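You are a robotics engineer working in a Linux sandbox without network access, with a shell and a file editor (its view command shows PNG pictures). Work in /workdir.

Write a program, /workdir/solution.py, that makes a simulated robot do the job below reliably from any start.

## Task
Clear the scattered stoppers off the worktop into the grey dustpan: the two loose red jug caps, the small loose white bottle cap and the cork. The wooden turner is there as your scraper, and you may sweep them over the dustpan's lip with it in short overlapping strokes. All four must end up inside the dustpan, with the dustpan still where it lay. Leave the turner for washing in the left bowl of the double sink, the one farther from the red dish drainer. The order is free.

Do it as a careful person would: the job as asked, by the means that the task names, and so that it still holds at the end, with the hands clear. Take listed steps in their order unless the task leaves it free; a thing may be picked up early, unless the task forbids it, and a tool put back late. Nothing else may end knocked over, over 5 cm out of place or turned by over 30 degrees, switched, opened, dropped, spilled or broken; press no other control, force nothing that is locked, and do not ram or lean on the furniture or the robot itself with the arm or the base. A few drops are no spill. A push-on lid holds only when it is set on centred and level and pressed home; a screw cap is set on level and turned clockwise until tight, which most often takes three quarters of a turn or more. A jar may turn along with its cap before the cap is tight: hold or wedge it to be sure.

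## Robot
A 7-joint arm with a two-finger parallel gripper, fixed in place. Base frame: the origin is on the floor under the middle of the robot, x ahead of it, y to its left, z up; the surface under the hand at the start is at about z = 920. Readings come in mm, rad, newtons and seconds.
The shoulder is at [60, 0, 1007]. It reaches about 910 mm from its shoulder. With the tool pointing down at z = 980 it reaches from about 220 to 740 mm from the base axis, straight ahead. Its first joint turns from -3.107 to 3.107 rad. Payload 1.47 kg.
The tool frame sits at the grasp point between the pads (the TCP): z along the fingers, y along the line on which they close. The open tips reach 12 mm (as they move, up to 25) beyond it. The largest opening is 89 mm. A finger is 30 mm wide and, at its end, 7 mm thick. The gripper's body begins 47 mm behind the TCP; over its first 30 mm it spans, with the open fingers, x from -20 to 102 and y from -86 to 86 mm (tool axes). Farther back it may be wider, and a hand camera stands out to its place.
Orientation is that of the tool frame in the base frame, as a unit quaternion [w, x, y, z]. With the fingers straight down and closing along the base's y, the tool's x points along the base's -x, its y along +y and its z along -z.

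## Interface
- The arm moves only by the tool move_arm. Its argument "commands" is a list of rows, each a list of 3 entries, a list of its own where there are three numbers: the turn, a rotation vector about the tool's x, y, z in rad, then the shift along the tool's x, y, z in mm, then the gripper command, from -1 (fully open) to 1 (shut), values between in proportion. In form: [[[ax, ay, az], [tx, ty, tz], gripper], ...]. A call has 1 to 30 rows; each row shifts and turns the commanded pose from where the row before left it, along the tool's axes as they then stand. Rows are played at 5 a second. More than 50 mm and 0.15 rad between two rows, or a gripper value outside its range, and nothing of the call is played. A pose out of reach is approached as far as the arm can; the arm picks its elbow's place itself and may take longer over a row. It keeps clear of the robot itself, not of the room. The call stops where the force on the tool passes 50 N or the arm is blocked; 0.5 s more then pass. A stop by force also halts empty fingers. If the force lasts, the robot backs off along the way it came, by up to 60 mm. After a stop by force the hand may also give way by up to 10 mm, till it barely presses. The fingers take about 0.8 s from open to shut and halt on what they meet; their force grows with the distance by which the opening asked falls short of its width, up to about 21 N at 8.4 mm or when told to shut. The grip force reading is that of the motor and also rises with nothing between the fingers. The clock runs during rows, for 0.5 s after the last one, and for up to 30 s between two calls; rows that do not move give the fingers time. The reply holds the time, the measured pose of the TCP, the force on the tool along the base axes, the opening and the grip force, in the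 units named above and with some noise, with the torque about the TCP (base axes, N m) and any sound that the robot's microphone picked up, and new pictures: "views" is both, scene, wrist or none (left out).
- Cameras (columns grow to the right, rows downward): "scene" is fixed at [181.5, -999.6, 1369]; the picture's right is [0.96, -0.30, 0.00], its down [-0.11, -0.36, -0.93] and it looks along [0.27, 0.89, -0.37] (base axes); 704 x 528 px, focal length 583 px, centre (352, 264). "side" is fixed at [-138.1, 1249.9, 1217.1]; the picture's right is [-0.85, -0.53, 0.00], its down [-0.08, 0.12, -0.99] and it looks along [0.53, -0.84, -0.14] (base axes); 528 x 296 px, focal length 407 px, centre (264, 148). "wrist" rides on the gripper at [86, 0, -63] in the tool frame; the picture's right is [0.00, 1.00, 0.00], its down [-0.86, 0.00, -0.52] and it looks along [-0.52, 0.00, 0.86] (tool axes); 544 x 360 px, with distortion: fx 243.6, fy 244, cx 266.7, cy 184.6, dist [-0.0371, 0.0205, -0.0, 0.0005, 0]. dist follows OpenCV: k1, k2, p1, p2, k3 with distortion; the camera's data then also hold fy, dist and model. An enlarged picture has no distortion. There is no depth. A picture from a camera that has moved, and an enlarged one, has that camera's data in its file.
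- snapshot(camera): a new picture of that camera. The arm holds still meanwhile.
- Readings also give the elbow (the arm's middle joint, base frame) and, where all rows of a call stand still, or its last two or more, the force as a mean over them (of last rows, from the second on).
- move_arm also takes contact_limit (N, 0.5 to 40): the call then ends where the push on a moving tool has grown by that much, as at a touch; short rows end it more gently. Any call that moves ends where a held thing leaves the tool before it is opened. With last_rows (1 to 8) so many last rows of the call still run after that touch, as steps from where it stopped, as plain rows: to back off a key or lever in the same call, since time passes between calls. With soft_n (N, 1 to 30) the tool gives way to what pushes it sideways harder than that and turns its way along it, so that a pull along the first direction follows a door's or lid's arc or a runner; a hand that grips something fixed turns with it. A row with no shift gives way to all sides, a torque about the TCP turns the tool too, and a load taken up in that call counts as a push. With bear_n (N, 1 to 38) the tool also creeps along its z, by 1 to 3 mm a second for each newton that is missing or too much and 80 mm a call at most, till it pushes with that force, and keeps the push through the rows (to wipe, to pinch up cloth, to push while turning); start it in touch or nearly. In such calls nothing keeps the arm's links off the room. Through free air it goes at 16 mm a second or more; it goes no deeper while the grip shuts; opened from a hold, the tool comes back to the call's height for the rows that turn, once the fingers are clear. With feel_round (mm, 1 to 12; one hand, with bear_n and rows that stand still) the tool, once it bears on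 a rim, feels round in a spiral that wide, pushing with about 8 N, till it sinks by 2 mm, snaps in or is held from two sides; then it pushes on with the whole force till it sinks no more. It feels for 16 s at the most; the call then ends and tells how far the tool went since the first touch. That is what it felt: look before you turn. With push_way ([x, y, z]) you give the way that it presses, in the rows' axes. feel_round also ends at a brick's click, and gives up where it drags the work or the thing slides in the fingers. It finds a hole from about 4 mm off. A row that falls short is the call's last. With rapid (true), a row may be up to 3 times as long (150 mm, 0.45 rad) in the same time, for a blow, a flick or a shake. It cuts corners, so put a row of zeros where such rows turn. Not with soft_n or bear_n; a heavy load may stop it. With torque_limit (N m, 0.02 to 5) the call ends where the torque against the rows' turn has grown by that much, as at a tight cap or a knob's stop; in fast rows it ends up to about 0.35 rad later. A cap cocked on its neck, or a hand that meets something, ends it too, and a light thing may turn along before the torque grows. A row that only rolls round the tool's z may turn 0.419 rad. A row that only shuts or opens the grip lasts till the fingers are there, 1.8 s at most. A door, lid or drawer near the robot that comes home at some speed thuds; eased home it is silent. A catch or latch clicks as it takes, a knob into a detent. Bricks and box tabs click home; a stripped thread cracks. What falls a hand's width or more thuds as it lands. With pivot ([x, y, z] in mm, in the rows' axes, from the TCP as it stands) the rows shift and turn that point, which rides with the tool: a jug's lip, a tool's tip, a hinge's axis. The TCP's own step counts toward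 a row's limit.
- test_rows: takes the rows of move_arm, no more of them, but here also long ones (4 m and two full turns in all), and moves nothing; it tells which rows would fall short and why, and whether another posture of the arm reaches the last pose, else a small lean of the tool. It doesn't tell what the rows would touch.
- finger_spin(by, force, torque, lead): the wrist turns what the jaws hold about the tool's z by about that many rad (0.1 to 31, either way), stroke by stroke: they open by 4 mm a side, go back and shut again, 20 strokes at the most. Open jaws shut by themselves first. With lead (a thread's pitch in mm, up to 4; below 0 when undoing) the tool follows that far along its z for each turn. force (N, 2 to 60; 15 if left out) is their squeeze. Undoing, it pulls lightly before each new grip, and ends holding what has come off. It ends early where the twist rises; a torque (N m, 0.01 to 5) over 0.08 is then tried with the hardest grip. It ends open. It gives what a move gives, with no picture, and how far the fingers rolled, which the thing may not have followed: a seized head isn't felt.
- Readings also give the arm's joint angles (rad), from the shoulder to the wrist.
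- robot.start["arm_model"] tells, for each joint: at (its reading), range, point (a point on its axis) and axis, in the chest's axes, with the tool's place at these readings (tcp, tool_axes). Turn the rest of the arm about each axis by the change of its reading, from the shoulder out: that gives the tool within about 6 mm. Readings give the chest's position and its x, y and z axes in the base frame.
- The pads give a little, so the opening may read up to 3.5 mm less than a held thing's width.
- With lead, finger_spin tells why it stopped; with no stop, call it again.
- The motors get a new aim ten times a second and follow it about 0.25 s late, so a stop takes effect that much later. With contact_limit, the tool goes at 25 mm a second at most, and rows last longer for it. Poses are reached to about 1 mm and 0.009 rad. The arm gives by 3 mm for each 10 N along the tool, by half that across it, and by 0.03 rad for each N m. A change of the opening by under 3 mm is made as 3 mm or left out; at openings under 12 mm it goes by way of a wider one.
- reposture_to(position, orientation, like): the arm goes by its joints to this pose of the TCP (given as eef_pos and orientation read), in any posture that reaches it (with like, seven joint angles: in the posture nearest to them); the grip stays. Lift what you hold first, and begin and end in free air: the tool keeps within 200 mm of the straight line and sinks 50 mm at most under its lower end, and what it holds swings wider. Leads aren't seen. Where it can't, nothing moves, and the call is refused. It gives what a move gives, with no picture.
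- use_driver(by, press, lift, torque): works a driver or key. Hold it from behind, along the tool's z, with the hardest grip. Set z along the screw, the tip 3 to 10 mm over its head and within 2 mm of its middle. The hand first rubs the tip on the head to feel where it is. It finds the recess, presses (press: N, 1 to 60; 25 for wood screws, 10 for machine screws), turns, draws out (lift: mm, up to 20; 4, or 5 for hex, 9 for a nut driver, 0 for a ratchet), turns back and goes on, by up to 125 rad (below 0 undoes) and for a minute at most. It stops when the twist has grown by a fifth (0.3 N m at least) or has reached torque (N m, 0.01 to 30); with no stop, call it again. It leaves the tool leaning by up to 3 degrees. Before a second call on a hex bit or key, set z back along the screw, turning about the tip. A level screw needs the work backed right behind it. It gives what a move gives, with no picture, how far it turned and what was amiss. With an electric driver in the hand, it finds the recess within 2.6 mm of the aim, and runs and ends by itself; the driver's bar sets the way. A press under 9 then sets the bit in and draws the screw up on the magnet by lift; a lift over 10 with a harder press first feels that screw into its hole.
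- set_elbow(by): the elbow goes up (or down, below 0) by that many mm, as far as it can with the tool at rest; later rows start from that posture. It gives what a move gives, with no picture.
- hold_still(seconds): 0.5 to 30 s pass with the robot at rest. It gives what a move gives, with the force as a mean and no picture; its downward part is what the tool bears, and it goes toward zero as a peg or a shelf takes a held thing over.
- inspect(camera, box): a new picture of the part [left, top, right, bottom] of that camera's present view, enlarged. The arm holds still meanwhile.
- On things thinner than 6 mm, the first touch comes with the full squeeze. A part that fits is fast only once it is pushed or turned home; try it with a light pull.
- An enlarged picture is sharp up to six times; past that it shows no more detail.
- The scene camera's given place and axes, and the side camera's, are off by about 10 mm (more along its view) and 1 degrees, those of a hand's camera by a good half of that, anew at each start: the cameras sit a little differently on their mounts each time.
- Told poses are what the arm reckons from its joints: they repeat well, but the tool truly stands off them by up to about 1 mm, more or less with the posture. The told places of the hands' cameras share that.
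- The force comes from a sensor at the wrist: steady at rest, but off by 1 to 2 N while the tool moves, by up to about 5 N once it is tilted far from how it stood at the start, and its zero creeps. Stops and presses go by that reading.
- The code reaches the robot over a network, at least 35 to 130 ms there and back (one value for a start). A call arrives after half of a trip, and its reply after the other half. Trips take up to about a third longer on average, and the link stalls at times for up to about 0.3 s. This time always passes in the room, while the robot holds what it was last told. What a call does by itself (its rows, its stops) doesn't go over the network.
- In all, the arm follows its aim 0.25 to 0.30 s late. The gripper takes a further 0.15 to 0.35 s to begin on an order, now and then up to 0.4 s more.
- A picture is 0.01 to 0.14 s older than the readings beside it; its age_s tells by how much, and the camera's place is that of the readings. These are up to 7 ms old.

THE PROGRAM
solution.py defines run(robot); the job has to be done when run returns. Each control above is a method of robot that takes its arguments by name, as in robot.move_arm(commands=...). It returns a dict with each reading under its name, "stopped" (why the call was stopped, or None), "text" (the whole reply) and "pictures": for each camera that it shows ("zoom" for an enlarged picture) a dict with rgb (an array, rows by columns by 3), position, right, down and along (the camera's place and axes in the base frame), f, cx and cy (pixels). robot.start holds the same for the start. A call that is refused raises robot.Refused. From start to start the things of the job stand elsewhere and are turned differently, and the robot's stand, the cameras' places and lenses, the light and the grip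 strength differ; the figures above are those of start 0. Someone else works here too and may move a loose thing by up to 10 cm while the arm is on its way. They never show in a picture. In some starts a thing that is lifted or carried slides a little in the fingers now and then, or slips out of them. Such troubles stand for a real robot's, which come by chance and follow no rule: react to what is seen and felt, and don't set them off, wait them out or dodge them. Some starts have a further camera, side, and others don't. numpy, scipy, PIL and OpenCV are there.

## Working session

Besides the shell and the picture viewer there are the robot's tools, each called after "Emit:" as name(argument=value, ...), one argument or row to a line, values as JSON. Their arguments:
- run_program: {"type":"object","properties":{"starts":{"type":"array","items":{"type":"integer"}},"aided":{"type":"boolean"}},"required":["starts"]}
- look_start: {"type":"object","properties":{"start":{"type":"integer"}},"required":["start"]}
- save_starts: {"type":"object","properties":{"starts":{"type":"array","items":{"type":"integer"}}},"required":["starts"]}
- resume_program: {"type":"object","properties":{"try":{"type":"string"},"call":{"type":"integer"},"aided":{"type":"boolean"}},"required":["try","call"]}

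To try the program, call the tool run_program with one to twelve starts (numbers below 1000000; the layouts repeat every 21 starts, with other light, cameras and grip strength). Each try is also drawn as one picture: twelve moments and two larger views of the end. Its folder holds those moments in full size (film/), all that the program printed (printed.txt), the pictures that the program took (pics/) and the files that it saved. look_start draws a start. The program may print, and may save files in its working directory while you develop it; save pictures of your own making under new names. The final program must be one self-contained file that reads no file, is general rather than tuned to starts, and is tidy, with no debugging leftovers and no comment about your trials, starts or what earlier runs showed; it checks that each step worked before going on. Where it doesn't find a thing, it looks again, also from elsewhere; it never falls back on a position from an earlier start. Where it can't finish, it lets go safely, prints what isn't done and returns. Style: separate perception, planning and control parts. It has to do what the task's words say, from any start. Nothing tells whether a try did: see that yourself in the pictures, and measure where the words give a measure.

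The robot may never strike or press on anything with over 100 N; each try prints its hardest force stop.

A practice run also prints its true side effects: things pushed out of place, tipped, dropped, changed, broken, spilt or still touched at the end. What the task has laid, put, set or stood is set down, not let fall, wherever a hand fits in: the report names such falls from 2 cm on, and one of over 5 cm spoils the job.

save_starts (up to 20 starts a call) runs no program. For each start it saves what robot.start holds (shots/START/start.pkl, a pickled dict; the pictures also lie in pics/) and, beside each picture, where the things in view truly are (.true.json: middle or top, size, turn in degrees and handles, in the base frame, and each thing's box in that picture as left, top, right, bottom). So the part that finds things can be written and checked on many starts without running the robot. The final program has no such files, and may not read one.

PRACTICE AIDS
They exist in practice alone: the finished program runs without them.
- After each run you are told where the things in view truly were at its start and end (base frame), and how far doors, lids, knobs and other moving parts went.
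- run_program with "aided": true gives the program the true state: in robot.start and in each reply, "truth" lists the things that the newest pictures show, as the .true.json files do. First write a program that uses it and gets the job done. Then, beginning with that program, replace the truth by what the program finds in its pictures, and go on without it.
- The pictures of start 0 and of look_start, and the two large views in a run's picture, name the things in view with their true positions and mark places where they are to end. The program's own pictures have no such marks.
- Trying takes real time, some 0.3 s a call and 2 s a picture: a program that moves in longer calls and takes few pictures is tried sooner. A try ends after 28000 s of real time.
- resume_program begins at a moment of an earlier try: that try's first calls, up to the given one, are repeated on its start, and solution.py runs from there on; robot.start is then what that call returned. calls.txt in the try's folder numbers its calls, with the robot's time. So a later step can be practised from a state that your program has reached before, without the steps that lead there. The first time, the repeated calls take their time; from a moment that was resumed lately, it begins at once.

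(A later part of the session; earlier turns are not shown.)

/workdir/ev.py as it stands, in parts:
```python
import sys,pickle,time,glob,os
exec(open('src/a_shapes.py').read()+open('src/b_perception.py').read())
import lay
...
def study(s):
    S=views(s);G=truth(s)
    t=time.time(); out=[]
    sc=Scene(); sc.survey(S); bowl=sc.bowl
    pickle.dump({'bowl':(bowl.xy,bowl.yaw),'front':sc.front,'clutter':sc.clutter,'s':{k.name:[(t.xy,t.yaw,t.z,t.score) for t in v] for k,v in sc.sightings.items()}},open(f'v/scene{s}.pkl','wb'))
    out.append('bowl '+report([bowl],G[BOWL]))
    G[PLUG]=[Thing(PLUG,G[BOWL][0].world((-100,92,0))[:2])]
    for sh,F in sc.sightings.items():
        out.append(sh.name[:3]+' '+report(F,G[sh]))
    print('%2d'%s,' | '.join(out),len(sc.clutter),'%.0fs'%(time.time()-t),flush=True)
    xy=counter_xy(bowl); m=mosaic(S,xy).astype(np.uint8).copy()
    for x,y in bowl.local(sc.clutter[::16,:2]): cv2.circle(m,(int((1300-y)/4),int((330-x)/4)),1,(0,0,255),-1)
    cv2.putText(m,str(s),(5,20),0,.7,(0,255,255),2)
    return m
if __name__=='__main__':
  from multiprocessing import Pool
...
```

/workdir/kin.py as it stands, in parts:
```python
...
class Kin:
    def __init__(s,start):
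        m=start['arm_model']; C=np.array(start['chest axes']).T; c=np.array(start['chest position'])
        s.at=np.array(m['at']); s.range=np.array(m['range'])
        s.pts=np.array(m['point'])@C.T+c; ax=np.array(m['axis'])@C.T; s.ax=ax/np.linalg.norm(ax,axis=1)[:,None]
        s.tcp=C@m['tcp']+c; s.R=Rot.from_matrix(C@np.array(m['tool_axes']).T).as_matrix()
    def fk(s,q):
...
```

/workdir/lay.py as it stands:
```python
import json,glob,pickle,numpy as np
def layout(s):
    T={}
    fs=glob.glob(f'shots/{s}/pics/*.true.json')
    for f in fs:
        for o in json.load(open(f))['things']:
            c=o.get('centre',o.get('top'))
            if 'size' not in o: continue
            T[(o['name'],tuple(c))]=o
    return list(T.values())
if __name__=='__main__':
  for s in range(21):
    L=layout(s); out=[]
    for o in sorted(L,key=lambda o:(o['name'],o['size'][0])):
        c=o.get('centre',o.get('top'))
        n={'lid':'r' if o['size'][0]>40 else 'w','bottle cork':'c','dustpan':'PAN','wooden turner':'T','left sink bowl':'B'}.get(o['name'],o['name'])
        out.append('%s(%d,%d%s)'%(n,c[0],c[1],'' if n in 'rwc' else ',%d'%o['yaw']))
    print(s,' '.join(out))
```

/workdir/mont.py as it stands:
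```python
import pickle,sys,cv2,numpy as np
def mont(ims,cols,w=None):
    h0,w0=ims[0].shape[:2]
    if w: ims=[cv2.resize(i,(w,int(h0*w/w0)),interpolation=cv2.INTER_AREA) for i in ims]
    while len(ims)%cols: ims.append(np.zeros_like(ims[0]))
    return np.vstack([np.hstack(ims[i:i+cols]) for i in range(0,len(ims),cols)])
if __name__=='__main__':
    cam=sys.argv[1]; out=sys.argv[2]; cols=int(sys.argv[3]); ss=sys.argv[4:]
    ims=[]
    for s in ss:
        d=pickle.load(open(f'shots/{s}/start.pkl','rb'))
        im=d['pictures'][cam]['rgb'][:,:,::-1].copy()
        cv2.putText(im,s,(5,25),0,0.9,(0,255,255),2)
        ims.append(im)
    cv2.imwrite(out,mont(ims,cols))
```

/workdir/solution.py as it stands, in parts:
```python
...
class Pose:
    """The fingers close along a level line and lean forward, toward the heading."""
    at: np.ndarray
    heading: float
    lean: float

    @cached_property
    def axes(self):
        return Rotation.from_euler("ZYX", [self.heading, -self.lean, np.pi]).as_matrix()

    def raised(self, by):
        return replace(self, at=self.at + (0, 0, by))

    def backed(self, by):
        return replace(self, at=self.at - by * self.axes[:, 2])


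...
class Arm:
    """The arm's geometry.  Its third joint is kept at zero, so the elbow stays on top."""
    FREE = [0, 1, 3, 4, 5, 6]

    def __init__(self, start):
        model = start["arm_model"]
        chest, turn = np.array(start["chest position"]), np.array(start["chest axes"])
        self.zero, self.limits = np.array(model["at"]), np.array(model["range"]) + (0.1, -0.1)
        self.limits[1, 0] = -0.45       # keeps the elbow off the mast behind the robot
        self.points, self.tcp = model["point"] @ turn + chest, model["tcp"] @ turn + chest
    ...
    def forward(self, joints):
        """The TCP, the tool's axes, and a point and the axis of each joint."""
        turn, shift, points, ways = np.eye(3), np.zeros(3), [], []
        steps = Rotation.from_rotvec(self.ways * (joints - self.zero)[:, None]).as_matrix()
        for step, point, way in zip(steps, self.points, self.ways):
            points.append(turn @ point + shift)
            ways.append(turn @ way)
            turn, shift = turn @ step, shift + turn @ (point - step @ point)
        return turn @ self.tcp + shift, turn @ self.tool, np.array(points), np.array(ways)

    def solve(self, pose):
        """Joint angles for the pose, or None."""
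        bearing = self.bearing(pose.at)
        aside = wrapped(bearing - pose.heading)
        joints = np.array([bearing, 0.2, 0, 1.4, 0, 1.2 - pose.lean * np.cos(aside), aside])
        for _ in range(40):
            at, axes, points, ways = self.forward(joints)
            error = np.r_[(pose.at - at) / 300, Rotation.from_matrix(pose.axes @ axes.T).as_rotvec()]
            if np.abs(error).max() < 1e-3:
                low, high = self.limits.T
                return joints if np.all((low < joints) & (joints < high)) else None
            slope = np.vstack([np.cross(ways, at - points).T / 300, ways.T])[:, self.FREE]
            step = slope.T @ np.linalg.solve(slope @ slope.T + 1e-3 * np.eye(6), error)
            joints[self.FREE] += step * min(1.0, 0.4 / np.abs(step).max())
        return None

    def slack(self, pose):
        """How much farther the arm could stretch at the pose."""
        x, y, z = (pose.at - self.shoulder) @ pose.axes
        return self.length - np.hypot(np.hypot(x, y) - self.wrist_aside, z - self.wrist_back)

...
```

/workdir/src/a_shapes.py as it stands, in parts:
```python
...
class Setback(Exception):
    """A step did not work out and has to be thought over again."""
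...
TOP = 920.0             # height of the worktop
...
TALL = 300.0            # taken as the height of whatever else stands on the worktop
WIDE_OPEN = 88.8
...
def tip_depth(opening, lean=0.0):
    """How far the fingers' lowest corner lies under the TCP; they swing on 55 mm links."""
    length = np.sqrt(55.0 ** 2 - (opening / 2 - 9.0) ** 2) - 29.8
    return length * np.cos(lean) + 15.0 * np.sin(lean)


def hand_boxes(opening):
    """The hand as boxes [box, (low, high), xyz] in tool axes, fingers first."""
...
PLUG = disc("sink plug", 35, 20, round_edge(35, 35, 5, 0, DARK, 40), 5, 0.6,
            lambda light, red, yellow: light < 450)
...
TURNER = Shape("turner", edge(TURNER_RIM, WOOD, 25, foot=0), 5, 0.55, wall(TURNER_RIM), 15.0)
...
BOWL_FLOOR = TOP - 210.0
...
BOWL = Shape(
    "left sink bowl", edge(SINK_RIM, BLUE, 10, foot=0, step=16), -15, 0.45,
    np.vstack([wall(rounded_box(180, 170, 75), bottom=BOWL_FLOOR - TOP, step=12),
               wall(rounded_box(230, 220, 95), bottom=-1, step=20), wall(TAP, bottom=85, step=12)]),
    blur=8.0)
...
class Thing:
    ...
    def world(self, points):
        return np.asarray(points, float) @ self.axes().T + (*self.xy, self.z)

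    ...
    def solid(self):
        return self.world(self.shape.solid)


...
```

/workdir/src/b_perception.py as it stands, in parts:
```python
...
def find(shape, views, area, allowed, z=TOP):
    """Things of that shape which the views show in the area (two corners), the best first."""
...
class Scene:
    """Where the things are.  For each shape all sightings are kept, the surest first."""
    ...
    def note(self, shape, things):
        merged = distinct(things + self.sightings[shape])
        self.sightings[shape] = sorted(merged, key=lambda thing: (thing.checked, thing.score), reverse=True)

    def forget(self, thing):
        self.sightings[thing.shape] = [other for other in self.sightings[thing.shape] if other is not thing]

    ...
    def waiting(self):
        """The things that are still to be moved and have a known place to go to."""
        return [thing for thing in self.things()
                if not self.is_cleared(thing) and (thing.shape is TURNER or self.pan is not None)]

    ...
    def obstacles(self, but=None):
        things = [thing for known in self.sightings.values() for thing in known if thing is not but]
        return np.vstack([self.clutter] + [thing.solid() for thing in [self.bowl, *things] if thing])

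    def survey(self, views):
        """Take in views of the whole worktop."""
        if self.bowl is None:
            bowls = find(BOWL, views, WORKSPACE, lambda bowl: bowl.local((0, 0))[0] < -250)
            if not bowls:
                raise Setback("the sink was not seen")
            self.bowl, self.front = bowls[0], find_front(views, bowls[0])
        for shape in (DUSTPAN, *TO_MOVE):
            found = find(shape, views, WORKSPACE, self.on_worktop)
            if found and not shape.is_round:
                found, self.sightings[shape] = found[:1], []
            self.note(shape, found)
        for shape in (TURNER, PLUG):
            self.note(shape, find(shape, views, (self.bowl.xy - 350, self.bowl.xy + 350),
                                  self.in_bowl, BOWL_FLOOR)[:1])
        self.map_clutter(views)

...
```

View /workdir/v/a.png

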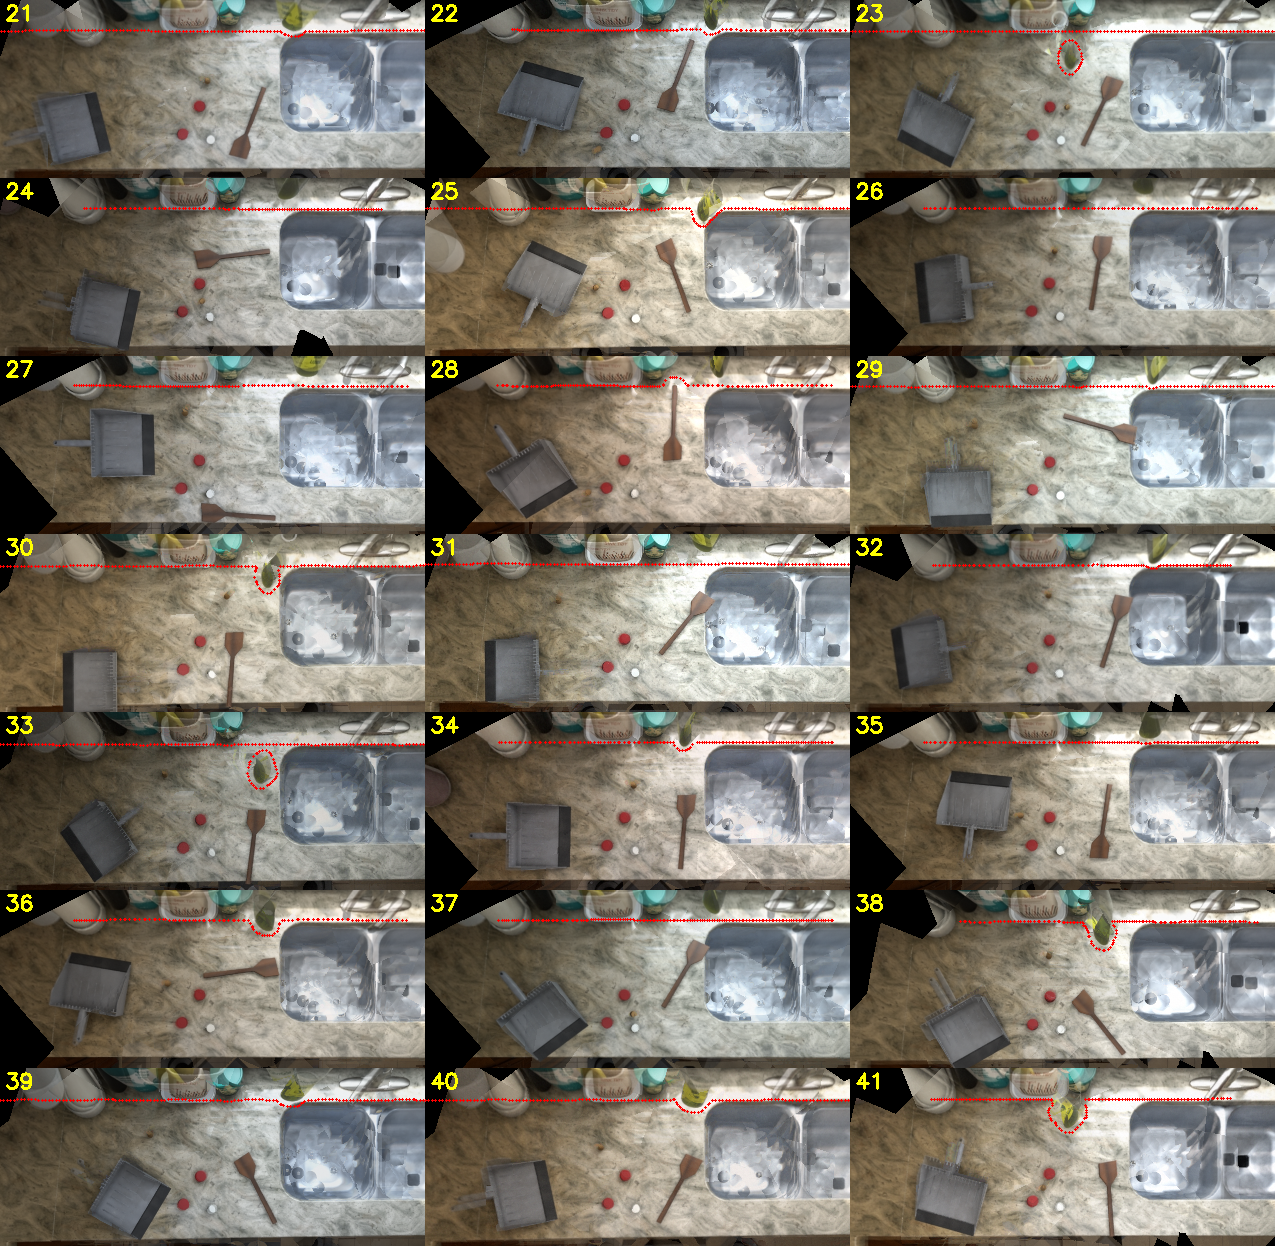

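```bash
cd /workdir && python3 - <<'E'
s=open('src/b_perception.py').read()
s=s.replace('''        for shape in (TURNER, PLUG):
            self.note(shape, find(shape, views, (self.bowl.xy - 350, self.bowl.xy + 350),
                                  self.in_bowl, BOWL_FLOOR)[:1])
''','''        overhead = sorted(views, key=lambda view: np.linalg.norm(view.place[:2] - self.bowl.xy))[:2]
        for shape in (TURNER, PLUG):
            self.note(shape, find(shape, overhead, (self.bowl.xy - 350, self.bowl.xy + 350),
                                  self.in_bowl, BOWL_FLOOR)[:1])
''')
open('src/b_perception.py','w').write(s)
E
cat > src/c_planning.py <<'E'


# ----------------------------------------------------------------------------
# Planning
# ----------------------------------------------------------------------------

AMPLE = 16.0            # leeway that is worth no further search
LEAST = 3.0             # leeway below which a thing is not taken or put
WAY_MARGIN = 28.0       # room wanted on the way between two places
LOOK_HEIGHT = 105.0
CARRY_HEIGHT = 40.0
LAST_STRETCH = 12.0     # the last part of a descent, which is upright and slow
TIP_GAP = 0.5           # between the shut fingertips and what the held thing lay on
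TAKE_SPARE = 26.0       # by this the jaws are wider than a thing that they go round
RELEASE_SPARE = 14.0
MAST = (-106.0, 155.0)  # the post on the robot's stand
PAN_SLOTS = np.array(list(product((16, 70), (-46, 46))))


def wrapped(angle):
    return (angle + np.pi) % (2 * np.pi) - np.pi


def direction(angle):
    return np.array([np.cos(angle), np.sin(angle), 0.0])


@dataclass(eq=False)
class Pose:
    """The fingers close along a level line and lean forward, toward the heading."""
    at: np.ndarray
    heading: float
    lean: float

    @cached_property
    def axes(self):
        return Rotation.from_euler("ZYX", [self.heading, -self.lean, np.pi]).as_matrix()

    def raised(self, by):
        return replace(self, at=self.at + (0, 0, by))

    def backed(self, by):
        return replace(self, at=self.at - by * self.axes[:, 2])


def pose_of(at, axes):
    return Pose(at, np.arctan2(axes[0, 1], -axes[1, 1]), np.arctan2(axes[2, 0], -axes[2, 2]))


class Arm:
    """The arm's geometry.  Its third joint is kept at zero, so the elbow stays on top."""
    FREE = [0, 1, 3, 4, 5, 6]

    def __init__(self, start):
        model = start["arm_model"]
        chest, turn = np.array(start["chest position"]), np.array(start["chest axes"])
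        self.zero, self.limits = np.array(model["at"]), np.array(model["range"]) + (0.1, -0.1)
        self.limits[1, 0] = -0.75       # keeps the upper arm from leaning far back
        self.points, self.tcp = model["point"] @ turn + chest, model["tcp"] @ turn + chest
        self.ways = model["axis"] @ turn
        self.ways /= np.linalg.norm(self.ways, axis=1, keepdims=True)
        self.tool = Rotation.from_matrix((model["tool_axes"] @ turn).T).as_matrix()
        self.shoulder, elbow, wrist = self.points[[1, 3, 5]]
        self.length = np.linalg.norm(elbow - self.shoulder) + np.linalg.norm(wrist - elbow)
        offset = (self.tcp - wrist) @ self.tool
        self.wrist_back, self.wrist_aside = offset[2], np.hypot(*offset[:2])

    def forward(self, joints):
        """The TCP, the tool's axes, and a point and the axis of each joint."""
        turn, shift, points, ways = np.eye(3), np.zeros(3), [], []
        steps = Rotation.from_rotvec(self.ways * (joints - self.zero)[:, None]).as_matrix()
        for step, point, way in zip(steps, self.points, self.ways):
            points.append(turn @ point + shift)
            ways.append(turn @ way)
            turn, shift = turn @ step, shift + turn @ (point - step @ point)
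        return turn @ self.tcp + shift, turn @ self.tool, np.array(points), np.array(ways)

    @staticmethod
    def links(points):
        """The middle line of the arm, from the points of its joints."""
        return np.linspace(points[[1, 3, 5]], points[[3, 5, 6]], 8).reshape(-1, 3)

    def solve(self, pose):
        """Joint angles for the pose, or None."""
        bearing = self.bearing(pose.at)
        aside = wrapped(bearing - pose.heading)
        joints = np.array([bearing, 0.2, 0, 1.4, 0, 1.2 - pose.lean * np.cos(aside), aside])
        for _ in range(40):
            at, axes, points, ways = self.forward(joints)
            error = np.r_[(pose.at - at) / 300, Rotation.from_matrix(pose.axes @ axes.T).as_rotvec()]
            if np.abs(error).max() < 1e-3:
                within = np.all((self.limits[:, 0] < joints) & (joints < self.limits[:, 1]))
                off_mast = np.linalg.norm(self.links(points)[:, :2] - MAST, axis=1).min() > 138
                return joints if within and off_mast else None
            slope = np.vstack([np.cross(ways, at - points).T / 300, ways.T])[:, self.FREE]
            step = slope.T @ np.linalg.solve(slope @ slope.T + 1e-3 * np.eye(6), error)
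            joints[self.FREE] += step * min(1.0, 0.4 / np.abs(step).max())
        return None

    def slack(self, pose):
        """How much farther the arm could stretch at the pose."""
        x, y, z = (pose.at - self.shoulder) @ pose.axes
        return self.length - np.hypot(np.hypot(x, y) - self.wrist_aside, z - self.wrist_back)

    def bearing(self, point):
        return np.arctan2(point[1] - self.shoulder[1], point[0] - self.shoulder[0])

    def around(self, bearing, radius, height):
        """A point by its place round the shoulder and its height over the worktop."""
        return np.array([*self.shoulder[:2], TOP + height]) + radius * direction(bearing)

    def drawn_in(self, pose, radius, height):
        """The pose, brought within that radius and up to that height."""
        radius = min(radius, np.linalg.norm(pose.at[:2] - self.shoulder[:2]))
        return replace(pose, at=self.around(self.bearing(pose.at), radius, max(height, pose.at[2] - TOP)))

    def high_pose(self, bearing, radius=480.0, lean=30.0):
        return Pose(self.around(bearing, radius, TALL + 60), bearing, np.radians(lean))


def survey_poses(arm, count, start):
    """High poses on an arc over the worktop, from its nearer end; they differ with the count."""
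    bearings = np.radians(np.linspace(-69, 96, 11) - (0, 8, 4, 12)[count % 4])
    stands = [(500, 45), (440, 22)] if count % 2 == 0 else [(520, 42), (470, 30)]
    poses = [arm.high_pose(bearing, *stands[(index + count // 2) % 2]) for index, bearing in enumerate(bearings)]
    return poses if arm.bearing(start.at) < bearings.mean() else poses[::-1]


@dataclass(eq=False)
class Hold:
    """How the hand sits on a thing."""
    lean: float
    turn: float         # the hand's heading less the thing's yaw
    along: float = 0.0  # where on the thing's x it is pinched

    def pose(self, thing):
        heading = thing.yaw + self.turn
        at = thing.world((self.along, 0, tip_depth(thing.shape.width, self.lean) + TIP_GAP))
        return Pose(at - 10 * np.sin(self.lean) * direction(heading), heading, self.lean)

    def load(self, thing):
        """The thing's surface in tool axes."""
        pose = self.pose(thing)
        return (thing.solid() - pose.at) @ pose.axes


@dataclass(eq=False)
class Approach:
    """The way down to where a thing lies or is to lie."""
    thing: Thing
    hold: Hold
    hover: Pose
    above: Pose
    end: Pose
    leeway: float = -np.inf


class Planner:
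    """Plans for the scene as it stands, apart from the thing in hand."""

    def __init__(self, arm, scene, thing=None, whim=0.0):
        self.arm, self.scene, self.whim = arm, scene, whim
        self.points = scene.obstacles(but=thing)
        self.tree = cKDTree(self.points)

    def clearance(self, at, axes, opening, load=None):
        local = (self.points[self.tree.query_ball_point(at - 130 * axes[:, 2], 215)] - at) @ axes
        boxes = hand_boxes(opening)
        outside = np.maximum(boxes[:, :1] - local, local - boxes[:, 1:]).clip(0)
        gap = np.linalg.norm(outside, axis=2).min(initial=WAY_MARGIN)
        if load is not None:
            gap = min(gap, self.tree.query(load @ axes.T + at, distance_upper_bound=WAY_MARGIN)[0].min())
        return gap

    def approach(self, thing, hold, height):
        """Its hover is that far back from the worktop, or as far as the arm reaches."""
        end = hold.pose(thing)
        above = end.raised(TOP - thing.z + LAST_STRETCH)
        hovers = [above.backed(back) for back in np.arange(height, CARRY_HEIGHT - 11, -15)]
        hover = next((pose for pose in hovers if self.arm.slack(pose) > AMPLE), hovers[-1])
        return Approach(thing, hold, hover, above, end)

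    def leeway(self, approach, spare, loaded):
        """The least of the room round the hand and the arm's spare reach, along the approach."""
        thing, hover, above, end = approach.thing, approach.hover, approach.above, approach.end
        least = min(self.arm.slack(hover), self.arm.slack(end))
        opening, load = thing.shape.width + spare, approach.hold.load(thing) if loaded else None
        for at, width in [(end.at, opening), (above.at, opening), ((above.at + hover.at) / 2, opening),
                          (hover.at, WIDE_OPEN)]:
            if least > 0:
                least = min(least, self.clearance(at, end.axes, width, load))
        return least

    def best(self, options, height, spare, loaded):
        """The approach with the most leeway for its cost, of the (cost, thing, hold) options."""
        chosen, merit = None, -np.inf
        jittered = [(cost + np.random.uniform(0, self.whim), *rest) for cost, *rest in options]
        for cost, thing, hold in sorted(jittered, key=lambda option: option[0]):
            if AMPLE - cost <= merit:
                break
            approach = self.approach(thing, hold, height)
            approach.leeway = min(AMPLE, self.leeway(approach, spare, loaded))
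            if (approach.leeway >= LEAST and approach.leeway - cost > merit
                    and all(self.arm.solve(pose) is not None for pose in (approach.hover, approach.end))):
                chosen, merit = approach, approach.leeway - cost
        return chosen

    def holds(self, thing):
        """Groups of (cost, thing, hold), the plainest first; a group's holds suit the same places."""
        if thing.shape.is_round:
            ahead = self.arm.bearing(thing.xy) - thing.yaw
            return [[(2 * abs(aside), thing, Hold(lean, ahead + aside)) for aside in np.radians(range(-105, 106, 15))]
                    for lean in np.radians([0, 10, 20, 30, 35, 40])]
        return [[(0.0, thing, Hold(lean, turn, along))]
                for lean, along, turn in product(np.radians([0, 15, 30]), (28, 42, 10, -10), (0, np.pi))]

    def places(self, thing, hold):
        """Where the held thing may be left, as (cost, thing, hold)."""
        if thing.shape.is_round:
            site, z, turns = self.scene.pan, TOP, np.radians(range(-80, 81, 20))
            spots = [(0.1 * np.linalg.norm(PAN_SLOTS - spot, axis=1).min() + 0.02 * spot[0], spot)
                     for spot in product((-2, 16, 34, 52, 70), (-69, -46, -23, 0, 23, 46, 69))]
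        else:
            site, z, turns = self.scene.bowl, BOWL_FLOOR, np.radians(range(-165, 166, 15))
            spots = [(0.03 * np.hypot(*spot), spot) for spot in product(range(-60, 41, 20), repeat=2)]
        taken_aside = 0.0 if thing.shape.is_round else wrapped(thing.yaw + hold.turn - self.arm.bearing(thing.xy))
        options = []
        for (cost, spot), aside in product(spots, turns):
            xy = site.world((*spot, 0))[:2]
            place = Thing(thing.shape, xy, self.arm.bearing(xy) + aside - hold.turn, z)
            options.append((cost + 1.5 * abs(aside - taken_aside), place, hold))
        return options

    def put(self, thing, hold):
        height = LOOK_HEIGHT if thing.shape.is_round else CARRY_HEIGHT + 5
        return self.best(self.places(thing, hold), height, RELEASE_SPARE, loaded=True)

    def take(self, thing):
        """How to take the thing, such that it can also be put down level where it belongs."""
        chosen, most = None, -np.inf
        for holds in self.holds(thing):
            take = self.best(holds, LOOK_HEIGHT, TAKE_SPARE, loaded=False)
            put = take and take.leeway > most + 1 and self.put(thing, take.hold)
            if put and min(take.leeway, put.leeway) > most + 1:
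                chosen, most = take, min(take.leeway, put.leeway)
            if most > AMPLE - 4:
                break
        return chosen

    def overlook(self, thing):
        """A pose from which the hand camera has the thing and its surroundings in view."""
        poses = [Pose(np.array([*thing.xy, TOP]), self.arm.bearing(thing.xy), lean).backed(back)
                 for back, lean in product((210, 160, 260), np.radians([30, 40, 20, 10, 0]))]
        return next((pose for pose in poses if self.arm.slack(pose) > 8 and self.arm.solve(pose) is not None
                     and self.clearance(pose.at, pose.axes, WIDE_OPEN) > AMPLE), None)

    def crowding(self, start, goal, opening, load):
        """How much room is lacking along a straight move in joint space."""
        total = 0.0
        for joints in np.linspace(start, goal, 2 + int(np.abs(goal - start).max() / 0.03))[1:]:
            at, axes, points, _ = self.arm.forward(joints)
            gap = min(self.clearance(at, axes, opening, load), at[2] - 35 - TOP,
                      self.tree.query(self.arm.links(points), distance_upper_bound=100)[0].min() - 60)
            total += max(WAY_MARGIN - gap, 0) ** 3
        return total

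    def route(self, joints, goal, opening, load):
        """Joint angles to pass through to the goal: straight if there is room, else higher or closer in."""
        start, last = pose_of(*self.arm.forward(joints)[:2]), self.arm.solve(goal)
        if last is None:
            raise Setback("a pose is out of reach")
        detours = [[self.arm.solve(self.arm.drawn_in(pose, radius, height)) for pose in (start, goal)]
                   for height, radius in product((75, 120, 180, TALL + 60), (900, 600, 520, 440))]
        chosen, least = None, np.inf
        for index, detour in enumerate([[]] + [d for d in detours if all(via is not None for via in d)]):
            way, cost = [joints, *detour, last], 150.0 * index
            if cost >= least:
                break
            cost += sum(self.crowding(a, b, opening, load) for a, b in zip(way, way[1:]))
            if cost < least:
                chosen, least = way[1:], cost
        return chosen
E
cat > evp.py <<'E'
from ev import *
exec(open('src/c_planning.py').read())
def scene(s):
    d=pickle.load(open(f'v/scene{s}.pkl','rb')); sc=Scene(); sc.bowl=Thing(BOWL,*d['bowl']); sc.front=d['front']; sc.clutter=d['clutter']
    for sh in sc.sightings: sc.sightings[sh]=[Thing(sh,*t) for t in d['s'][sh.name]]
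    sc.sightings[PLUG]=[Thing(PLUG,sc.bowl.world((-100,92,0))[:2],0,BOWL_FLOOR)]
    return sc
def worst(P,way,opening,load):
    m=99
    for a,b in zip(way,way[1:]):
        for q in np.linspace(a,b,30): m=min(m,P.clearance(*P.arm.forward(q)[:2],opening,load))
    return m
def plan(s,sc=None,quiet=False):
    sc=sc or scene(s); arm=Arm(pickle.load(open(f'shots/{s%21}/start.pkl','rb'))); out=[]; t=time.time()
    q=arm.solve(arm.high_pose(1.6)); deg=np.degrees
    for th in sc.waiting():
        P=Planner(arm,sc,th); a=P.take(th)
        if a is None: out.append(th.shape.name[:3]+' NONE'); continue
        b=P.put(th,a.hold); load=a.hold.load(th)
        w1=P.route(q,a.hover,WIDE_OPEN,None); m1=worst(P,[q]+w1,WIDE_OPEN,None)
        q=arm.solve(a.above.backed(CARRY_HEIGHT)); q=arm.solve(a.hover) if q is None else q
        w2=P.route(q,b.hover,th.shape.width,load); m2=worst(P,[q]+w2,th.shape.width,load); q=w2[-1]
        site=sc.pan if th.shape.is_round else sc.bowl
        out.append('%s L%.0f %.0f/%.0f a%.0f/%.0f @%.0f,%.0f w%d:%.0f,%d:%.0f'%(th.shape.name[0],deg(a.hold.lean),a.leeway,b.leeway,deg(wrapped(a.end.heading-arm.bearing(th.xy))),deg(wrapped(b.end.heading-arm.bearing(b.thing.xy))),*site.local(b.thing.xy),len(w1),m1,len(w2),m2))
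        sc.forget(th); sc.note(th.shape,[b.thing])
    o=Planner(arm,sc).overlook(sc.pan)
    print(s,'|'.join(out),'' if o else 'NOLOOK','%.0fs'%(time.time()-t),flush=True)
if __name__=='__main__':
    from multiprocessing import Pool
    Pool(2).map(plan,range(21,42),1)
E
export OMP_NUM_THREADS=1 OPENBLAS_NUM_THREADS=1; time python3 evp.py | sort
```

```text
21 r L10 16/16 a0/0 @70,-46 w1:28,1:28|r L20 16/16 a0/0 @70,46 w1:28,1:28|w L20 16/16 a-30/40 @16,-46 w1:28,1:28|c L35 16/14 a0/0 @16,69 w1:28,1:28|t L0 16/16 a169/120 @-20,0 w1:28,1:28  3s
22 r L10 16/16 a-15/0 @52,-46 w1:28,3:27|r L30 16/16 a0/0 @70,46 w1:27,1:28|w L30 16/11 a-30/60 @16,-0 w1:28,3:23|c L10 16/6 a0/-60 @-2,-69 w3:12,1:28|t L0 16/16 a158/120 @0,0 w1:28,3:28  8s
23 r L0 16/16 a0/0 @70,46 w1:28,3:25|r L10 16/15 a30/-80 @-2,46 w3:27,3:17|w L20 16/16 a-30/0 @70,-46 w3:18,1:28|c L30 16/13 a0/-40 @16,-69 w1:28,1:28|t L0 16/16 a-18/-75 @-40,-0 w3:28,1:28  4s
24 r L0 16/16 a0/0 @70,-46 w1:28,1:28|r L10 16/16 a0/0 @70,46 w1:28,1:28|w L10 16/16 a0/20 @16,-46 w1:28,1:28|c L20 16/16 a0/20 @16,46 w1:28,1:28|t L0 16/16 a92/90 @-20,0 w1:28,1:28  2s
25 r L0 16/16 a0/0 @70,-46 w1:28,1:28|r L0 16/16 a0/0 @52,23 w1:28,1:28|w L0 16/14 a0/-60 @16,-46 w1:27,1:28|c L10 16/16 a0/0 @70,69 w1:28,1:28|t L0 16/16 a29/30 @-0,20 w1:28,3:28  3s
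26 r L10 16/15 a0/20 @34,46 w1:28,3:26|r L20 16/14 a0/0 @52,-23 w1:22,1:27|w L35 16/12 a-45/-20 @70,-69 w1:28,1:28|c L20 16/7 a0/60 @70,69 w1:28,3:26|t L0 16/16 a-7/-60 @-40,0 w3:10,1:28  6s
27 r L10 16/16 a0/0 @70,-46 w1:28,1:28|r L20 16/16 a0/0 @70,46 w1:28,1:28|w L20 16/16 a0/40 @16,-46 w1:28,1:28|c L30 16/12 a0/0 @16,69 w1:28,1:28|t L0 16/16 a82/90 @-20,-0 w1:28,1:28  3s
28 r L0 16/16 a15/0 @70,46 w1:28,1:28|r L0 16/13 a0/40 @70,-23 w1:28,3:26|w L10 16/16 a0/-20 @16,46 w1:28,1:28|c L10 16/15 a0/40 @52,-69 w1:28,1:28|t L0 16/16 a1/30 @0,0 w3:28,3:28  4s
29 r L0 16/16 a0/0 @70,-46 w1:28,1:28|r L0 16/16 a0/0 @70,46 w1:28,1:28|w L0 16/15 a0/-40 @16,-46 w1:28,3:28|c L30 16/15 a30/-60 @16,46 w3:25,3:28|t L0 16/16 a-100/-105 @-20,-0 w1:28,1:28  2s
30 r L0 16/15 a0/0 @16,46 w1:28,1:28|r L0 16/15 a0/40 @16,-46 w1:28,3:28|w L10 16/16 a0/20 @70,-46 w3:16,1:28|c L10 16/16 a0/20 @70,46 w1:28,1:25|t L0 16/16 a-15/-45 @0,0 w1:28,3:22  2s
31 r L0 16/15 a0/20 @16,46 w1:28,1:27|r L10 16/16 a0/0 @70,-46 w1:28,3:28|w L10 16/16 a0/20 @70,46 w1:26,1:28|c L20 16/10 a0/40 @16,-46 w1:28,1:28|t L0 16/16 a-28/-45 @-20,0 w1:28,1:28  5s
32 r L30 16/16 a0/0 @70,46 w1:28,1:28|r L40 16/7 a0/0 @70,-23 w1:28,1:28|w L20 16/7 a-45/20 @16,46 w1:28,3:23|c L20 16/3 a0/20 @16,46 w1:24,3:24|t L15 5/16 a-10/-45 @0,0 w1:25,3:28  4s
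33 r L0 16/16 a0/0 @70,46 w1:28,1:28|r L0 16/14 a0/80 @16,23 w1:28,3:27|w L10 16/16 a0/0 @70,-23 w1:28,1:28|c L20 16/16 a0/-20 @70,-69 w1:28,1:28|t L0 16/16 a-3/30 @0,0 w1:28,3:22  4s
34 r L0 16/16 a0/0 @70,-46 w1:28,1:28|r L0 16/12 a0/-20 @70,23 w1:28,1:28|w L10 16/16 a0/40 @16,-46 w1:28,1:28|c L10 16/14 a0/20 @16,23 w1:28,1:28|t L0 15/16 a3/30 @-0,20 w1:28,1:28  3s
35 r L0 16/13 a0/-20 @16,-46 w1:28,3:19|r L10 16/13 a0/0 @70,-23 w3:14,3:27|w L20 16/13 a0/0 @70,46 w1:28,1:28|c L20 16/14 a45/-40 @16,46 w1:28,3:28|t L0 16/16 a-4/30 @0,0 w1:28,1:28  4s
36 r L20 16/16 a0/0 @70,-46 w1:28,1:28|r L35 16/16 a0/0 @70,23 w1:28,1:28|w L20 16/8 a0/-40 @16,-46 w1:28,1:28|c L20 16/3 a0/-40 @16,-46 w1:28,1:28|t L0 16/16 a-84/-90 @-20,20 w1:28,1:28  4s
37 r L0 16/16 a0/0 @70,-46 w1:28,1:28|r L0 16/16 a0/0 @70,46 w1:28,1:28|w L0 16/14 a0/-20 @16,46 w1:28,1:23|c L10 16/14 a0/0 @16,-46 w1:25,1:28|t L0 16/16 a-25/-60 @-20,-0 w1:28,1:24  2s
38 r L0 16/16 a0/60 @70,69 w1:28,3:28|r L10 16/16 a0/0 @70,-46 w3:28,1:28|w L10 16/16 a0/0 @34,23 w1:28,1:28|c L20 16/16 a0/-20 @16,-46 w1:24,1:27|t L0 16/16 a26/30 @0,0 w1:28,1:24  2s
39 r L0 16/16 a0/20 @16,-46 w1:28,1:28|r L0 16/16 a0/0 @70,46 w1:28,1:28|w L0 16/16 a0/0 @70,-46 w1:28,1:28|c L10 16/16 a0/0 @16,46 w1:28,1:28|t L0 16/16 a34/30 @0,0 w1:28,1:22  1s
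40 r L0 16/16 a0/-40 @70,-69 w1:28,1:28|r L10 16/13 a0/20 @16,-46 w1:28,1:26|w L20 16/16 a0/0 @70,46 w1:15,1:28|c L10 16/14 a0/-40 @70,0 w1:28,1:28|t L0 16/16 a-26/-60 @-20,0 w1:28,1:28  3s
41 r L0 16/16 a-30/0 @70,46 w1:28,3:28|r L10 16/15 a-15/-40 @16,23 w1:28,1:25|w L20 16/16 a-45/0 @70,-46 w1:28,1:28|c L30 16/16 a0/-20 @16,-69 w1:28,1:28|t L0 14/16 a11/60 @-20,20 w1:28,1:28  3s
real	0m37.641s
user	1m12.170s
sys	0m0.287s
```

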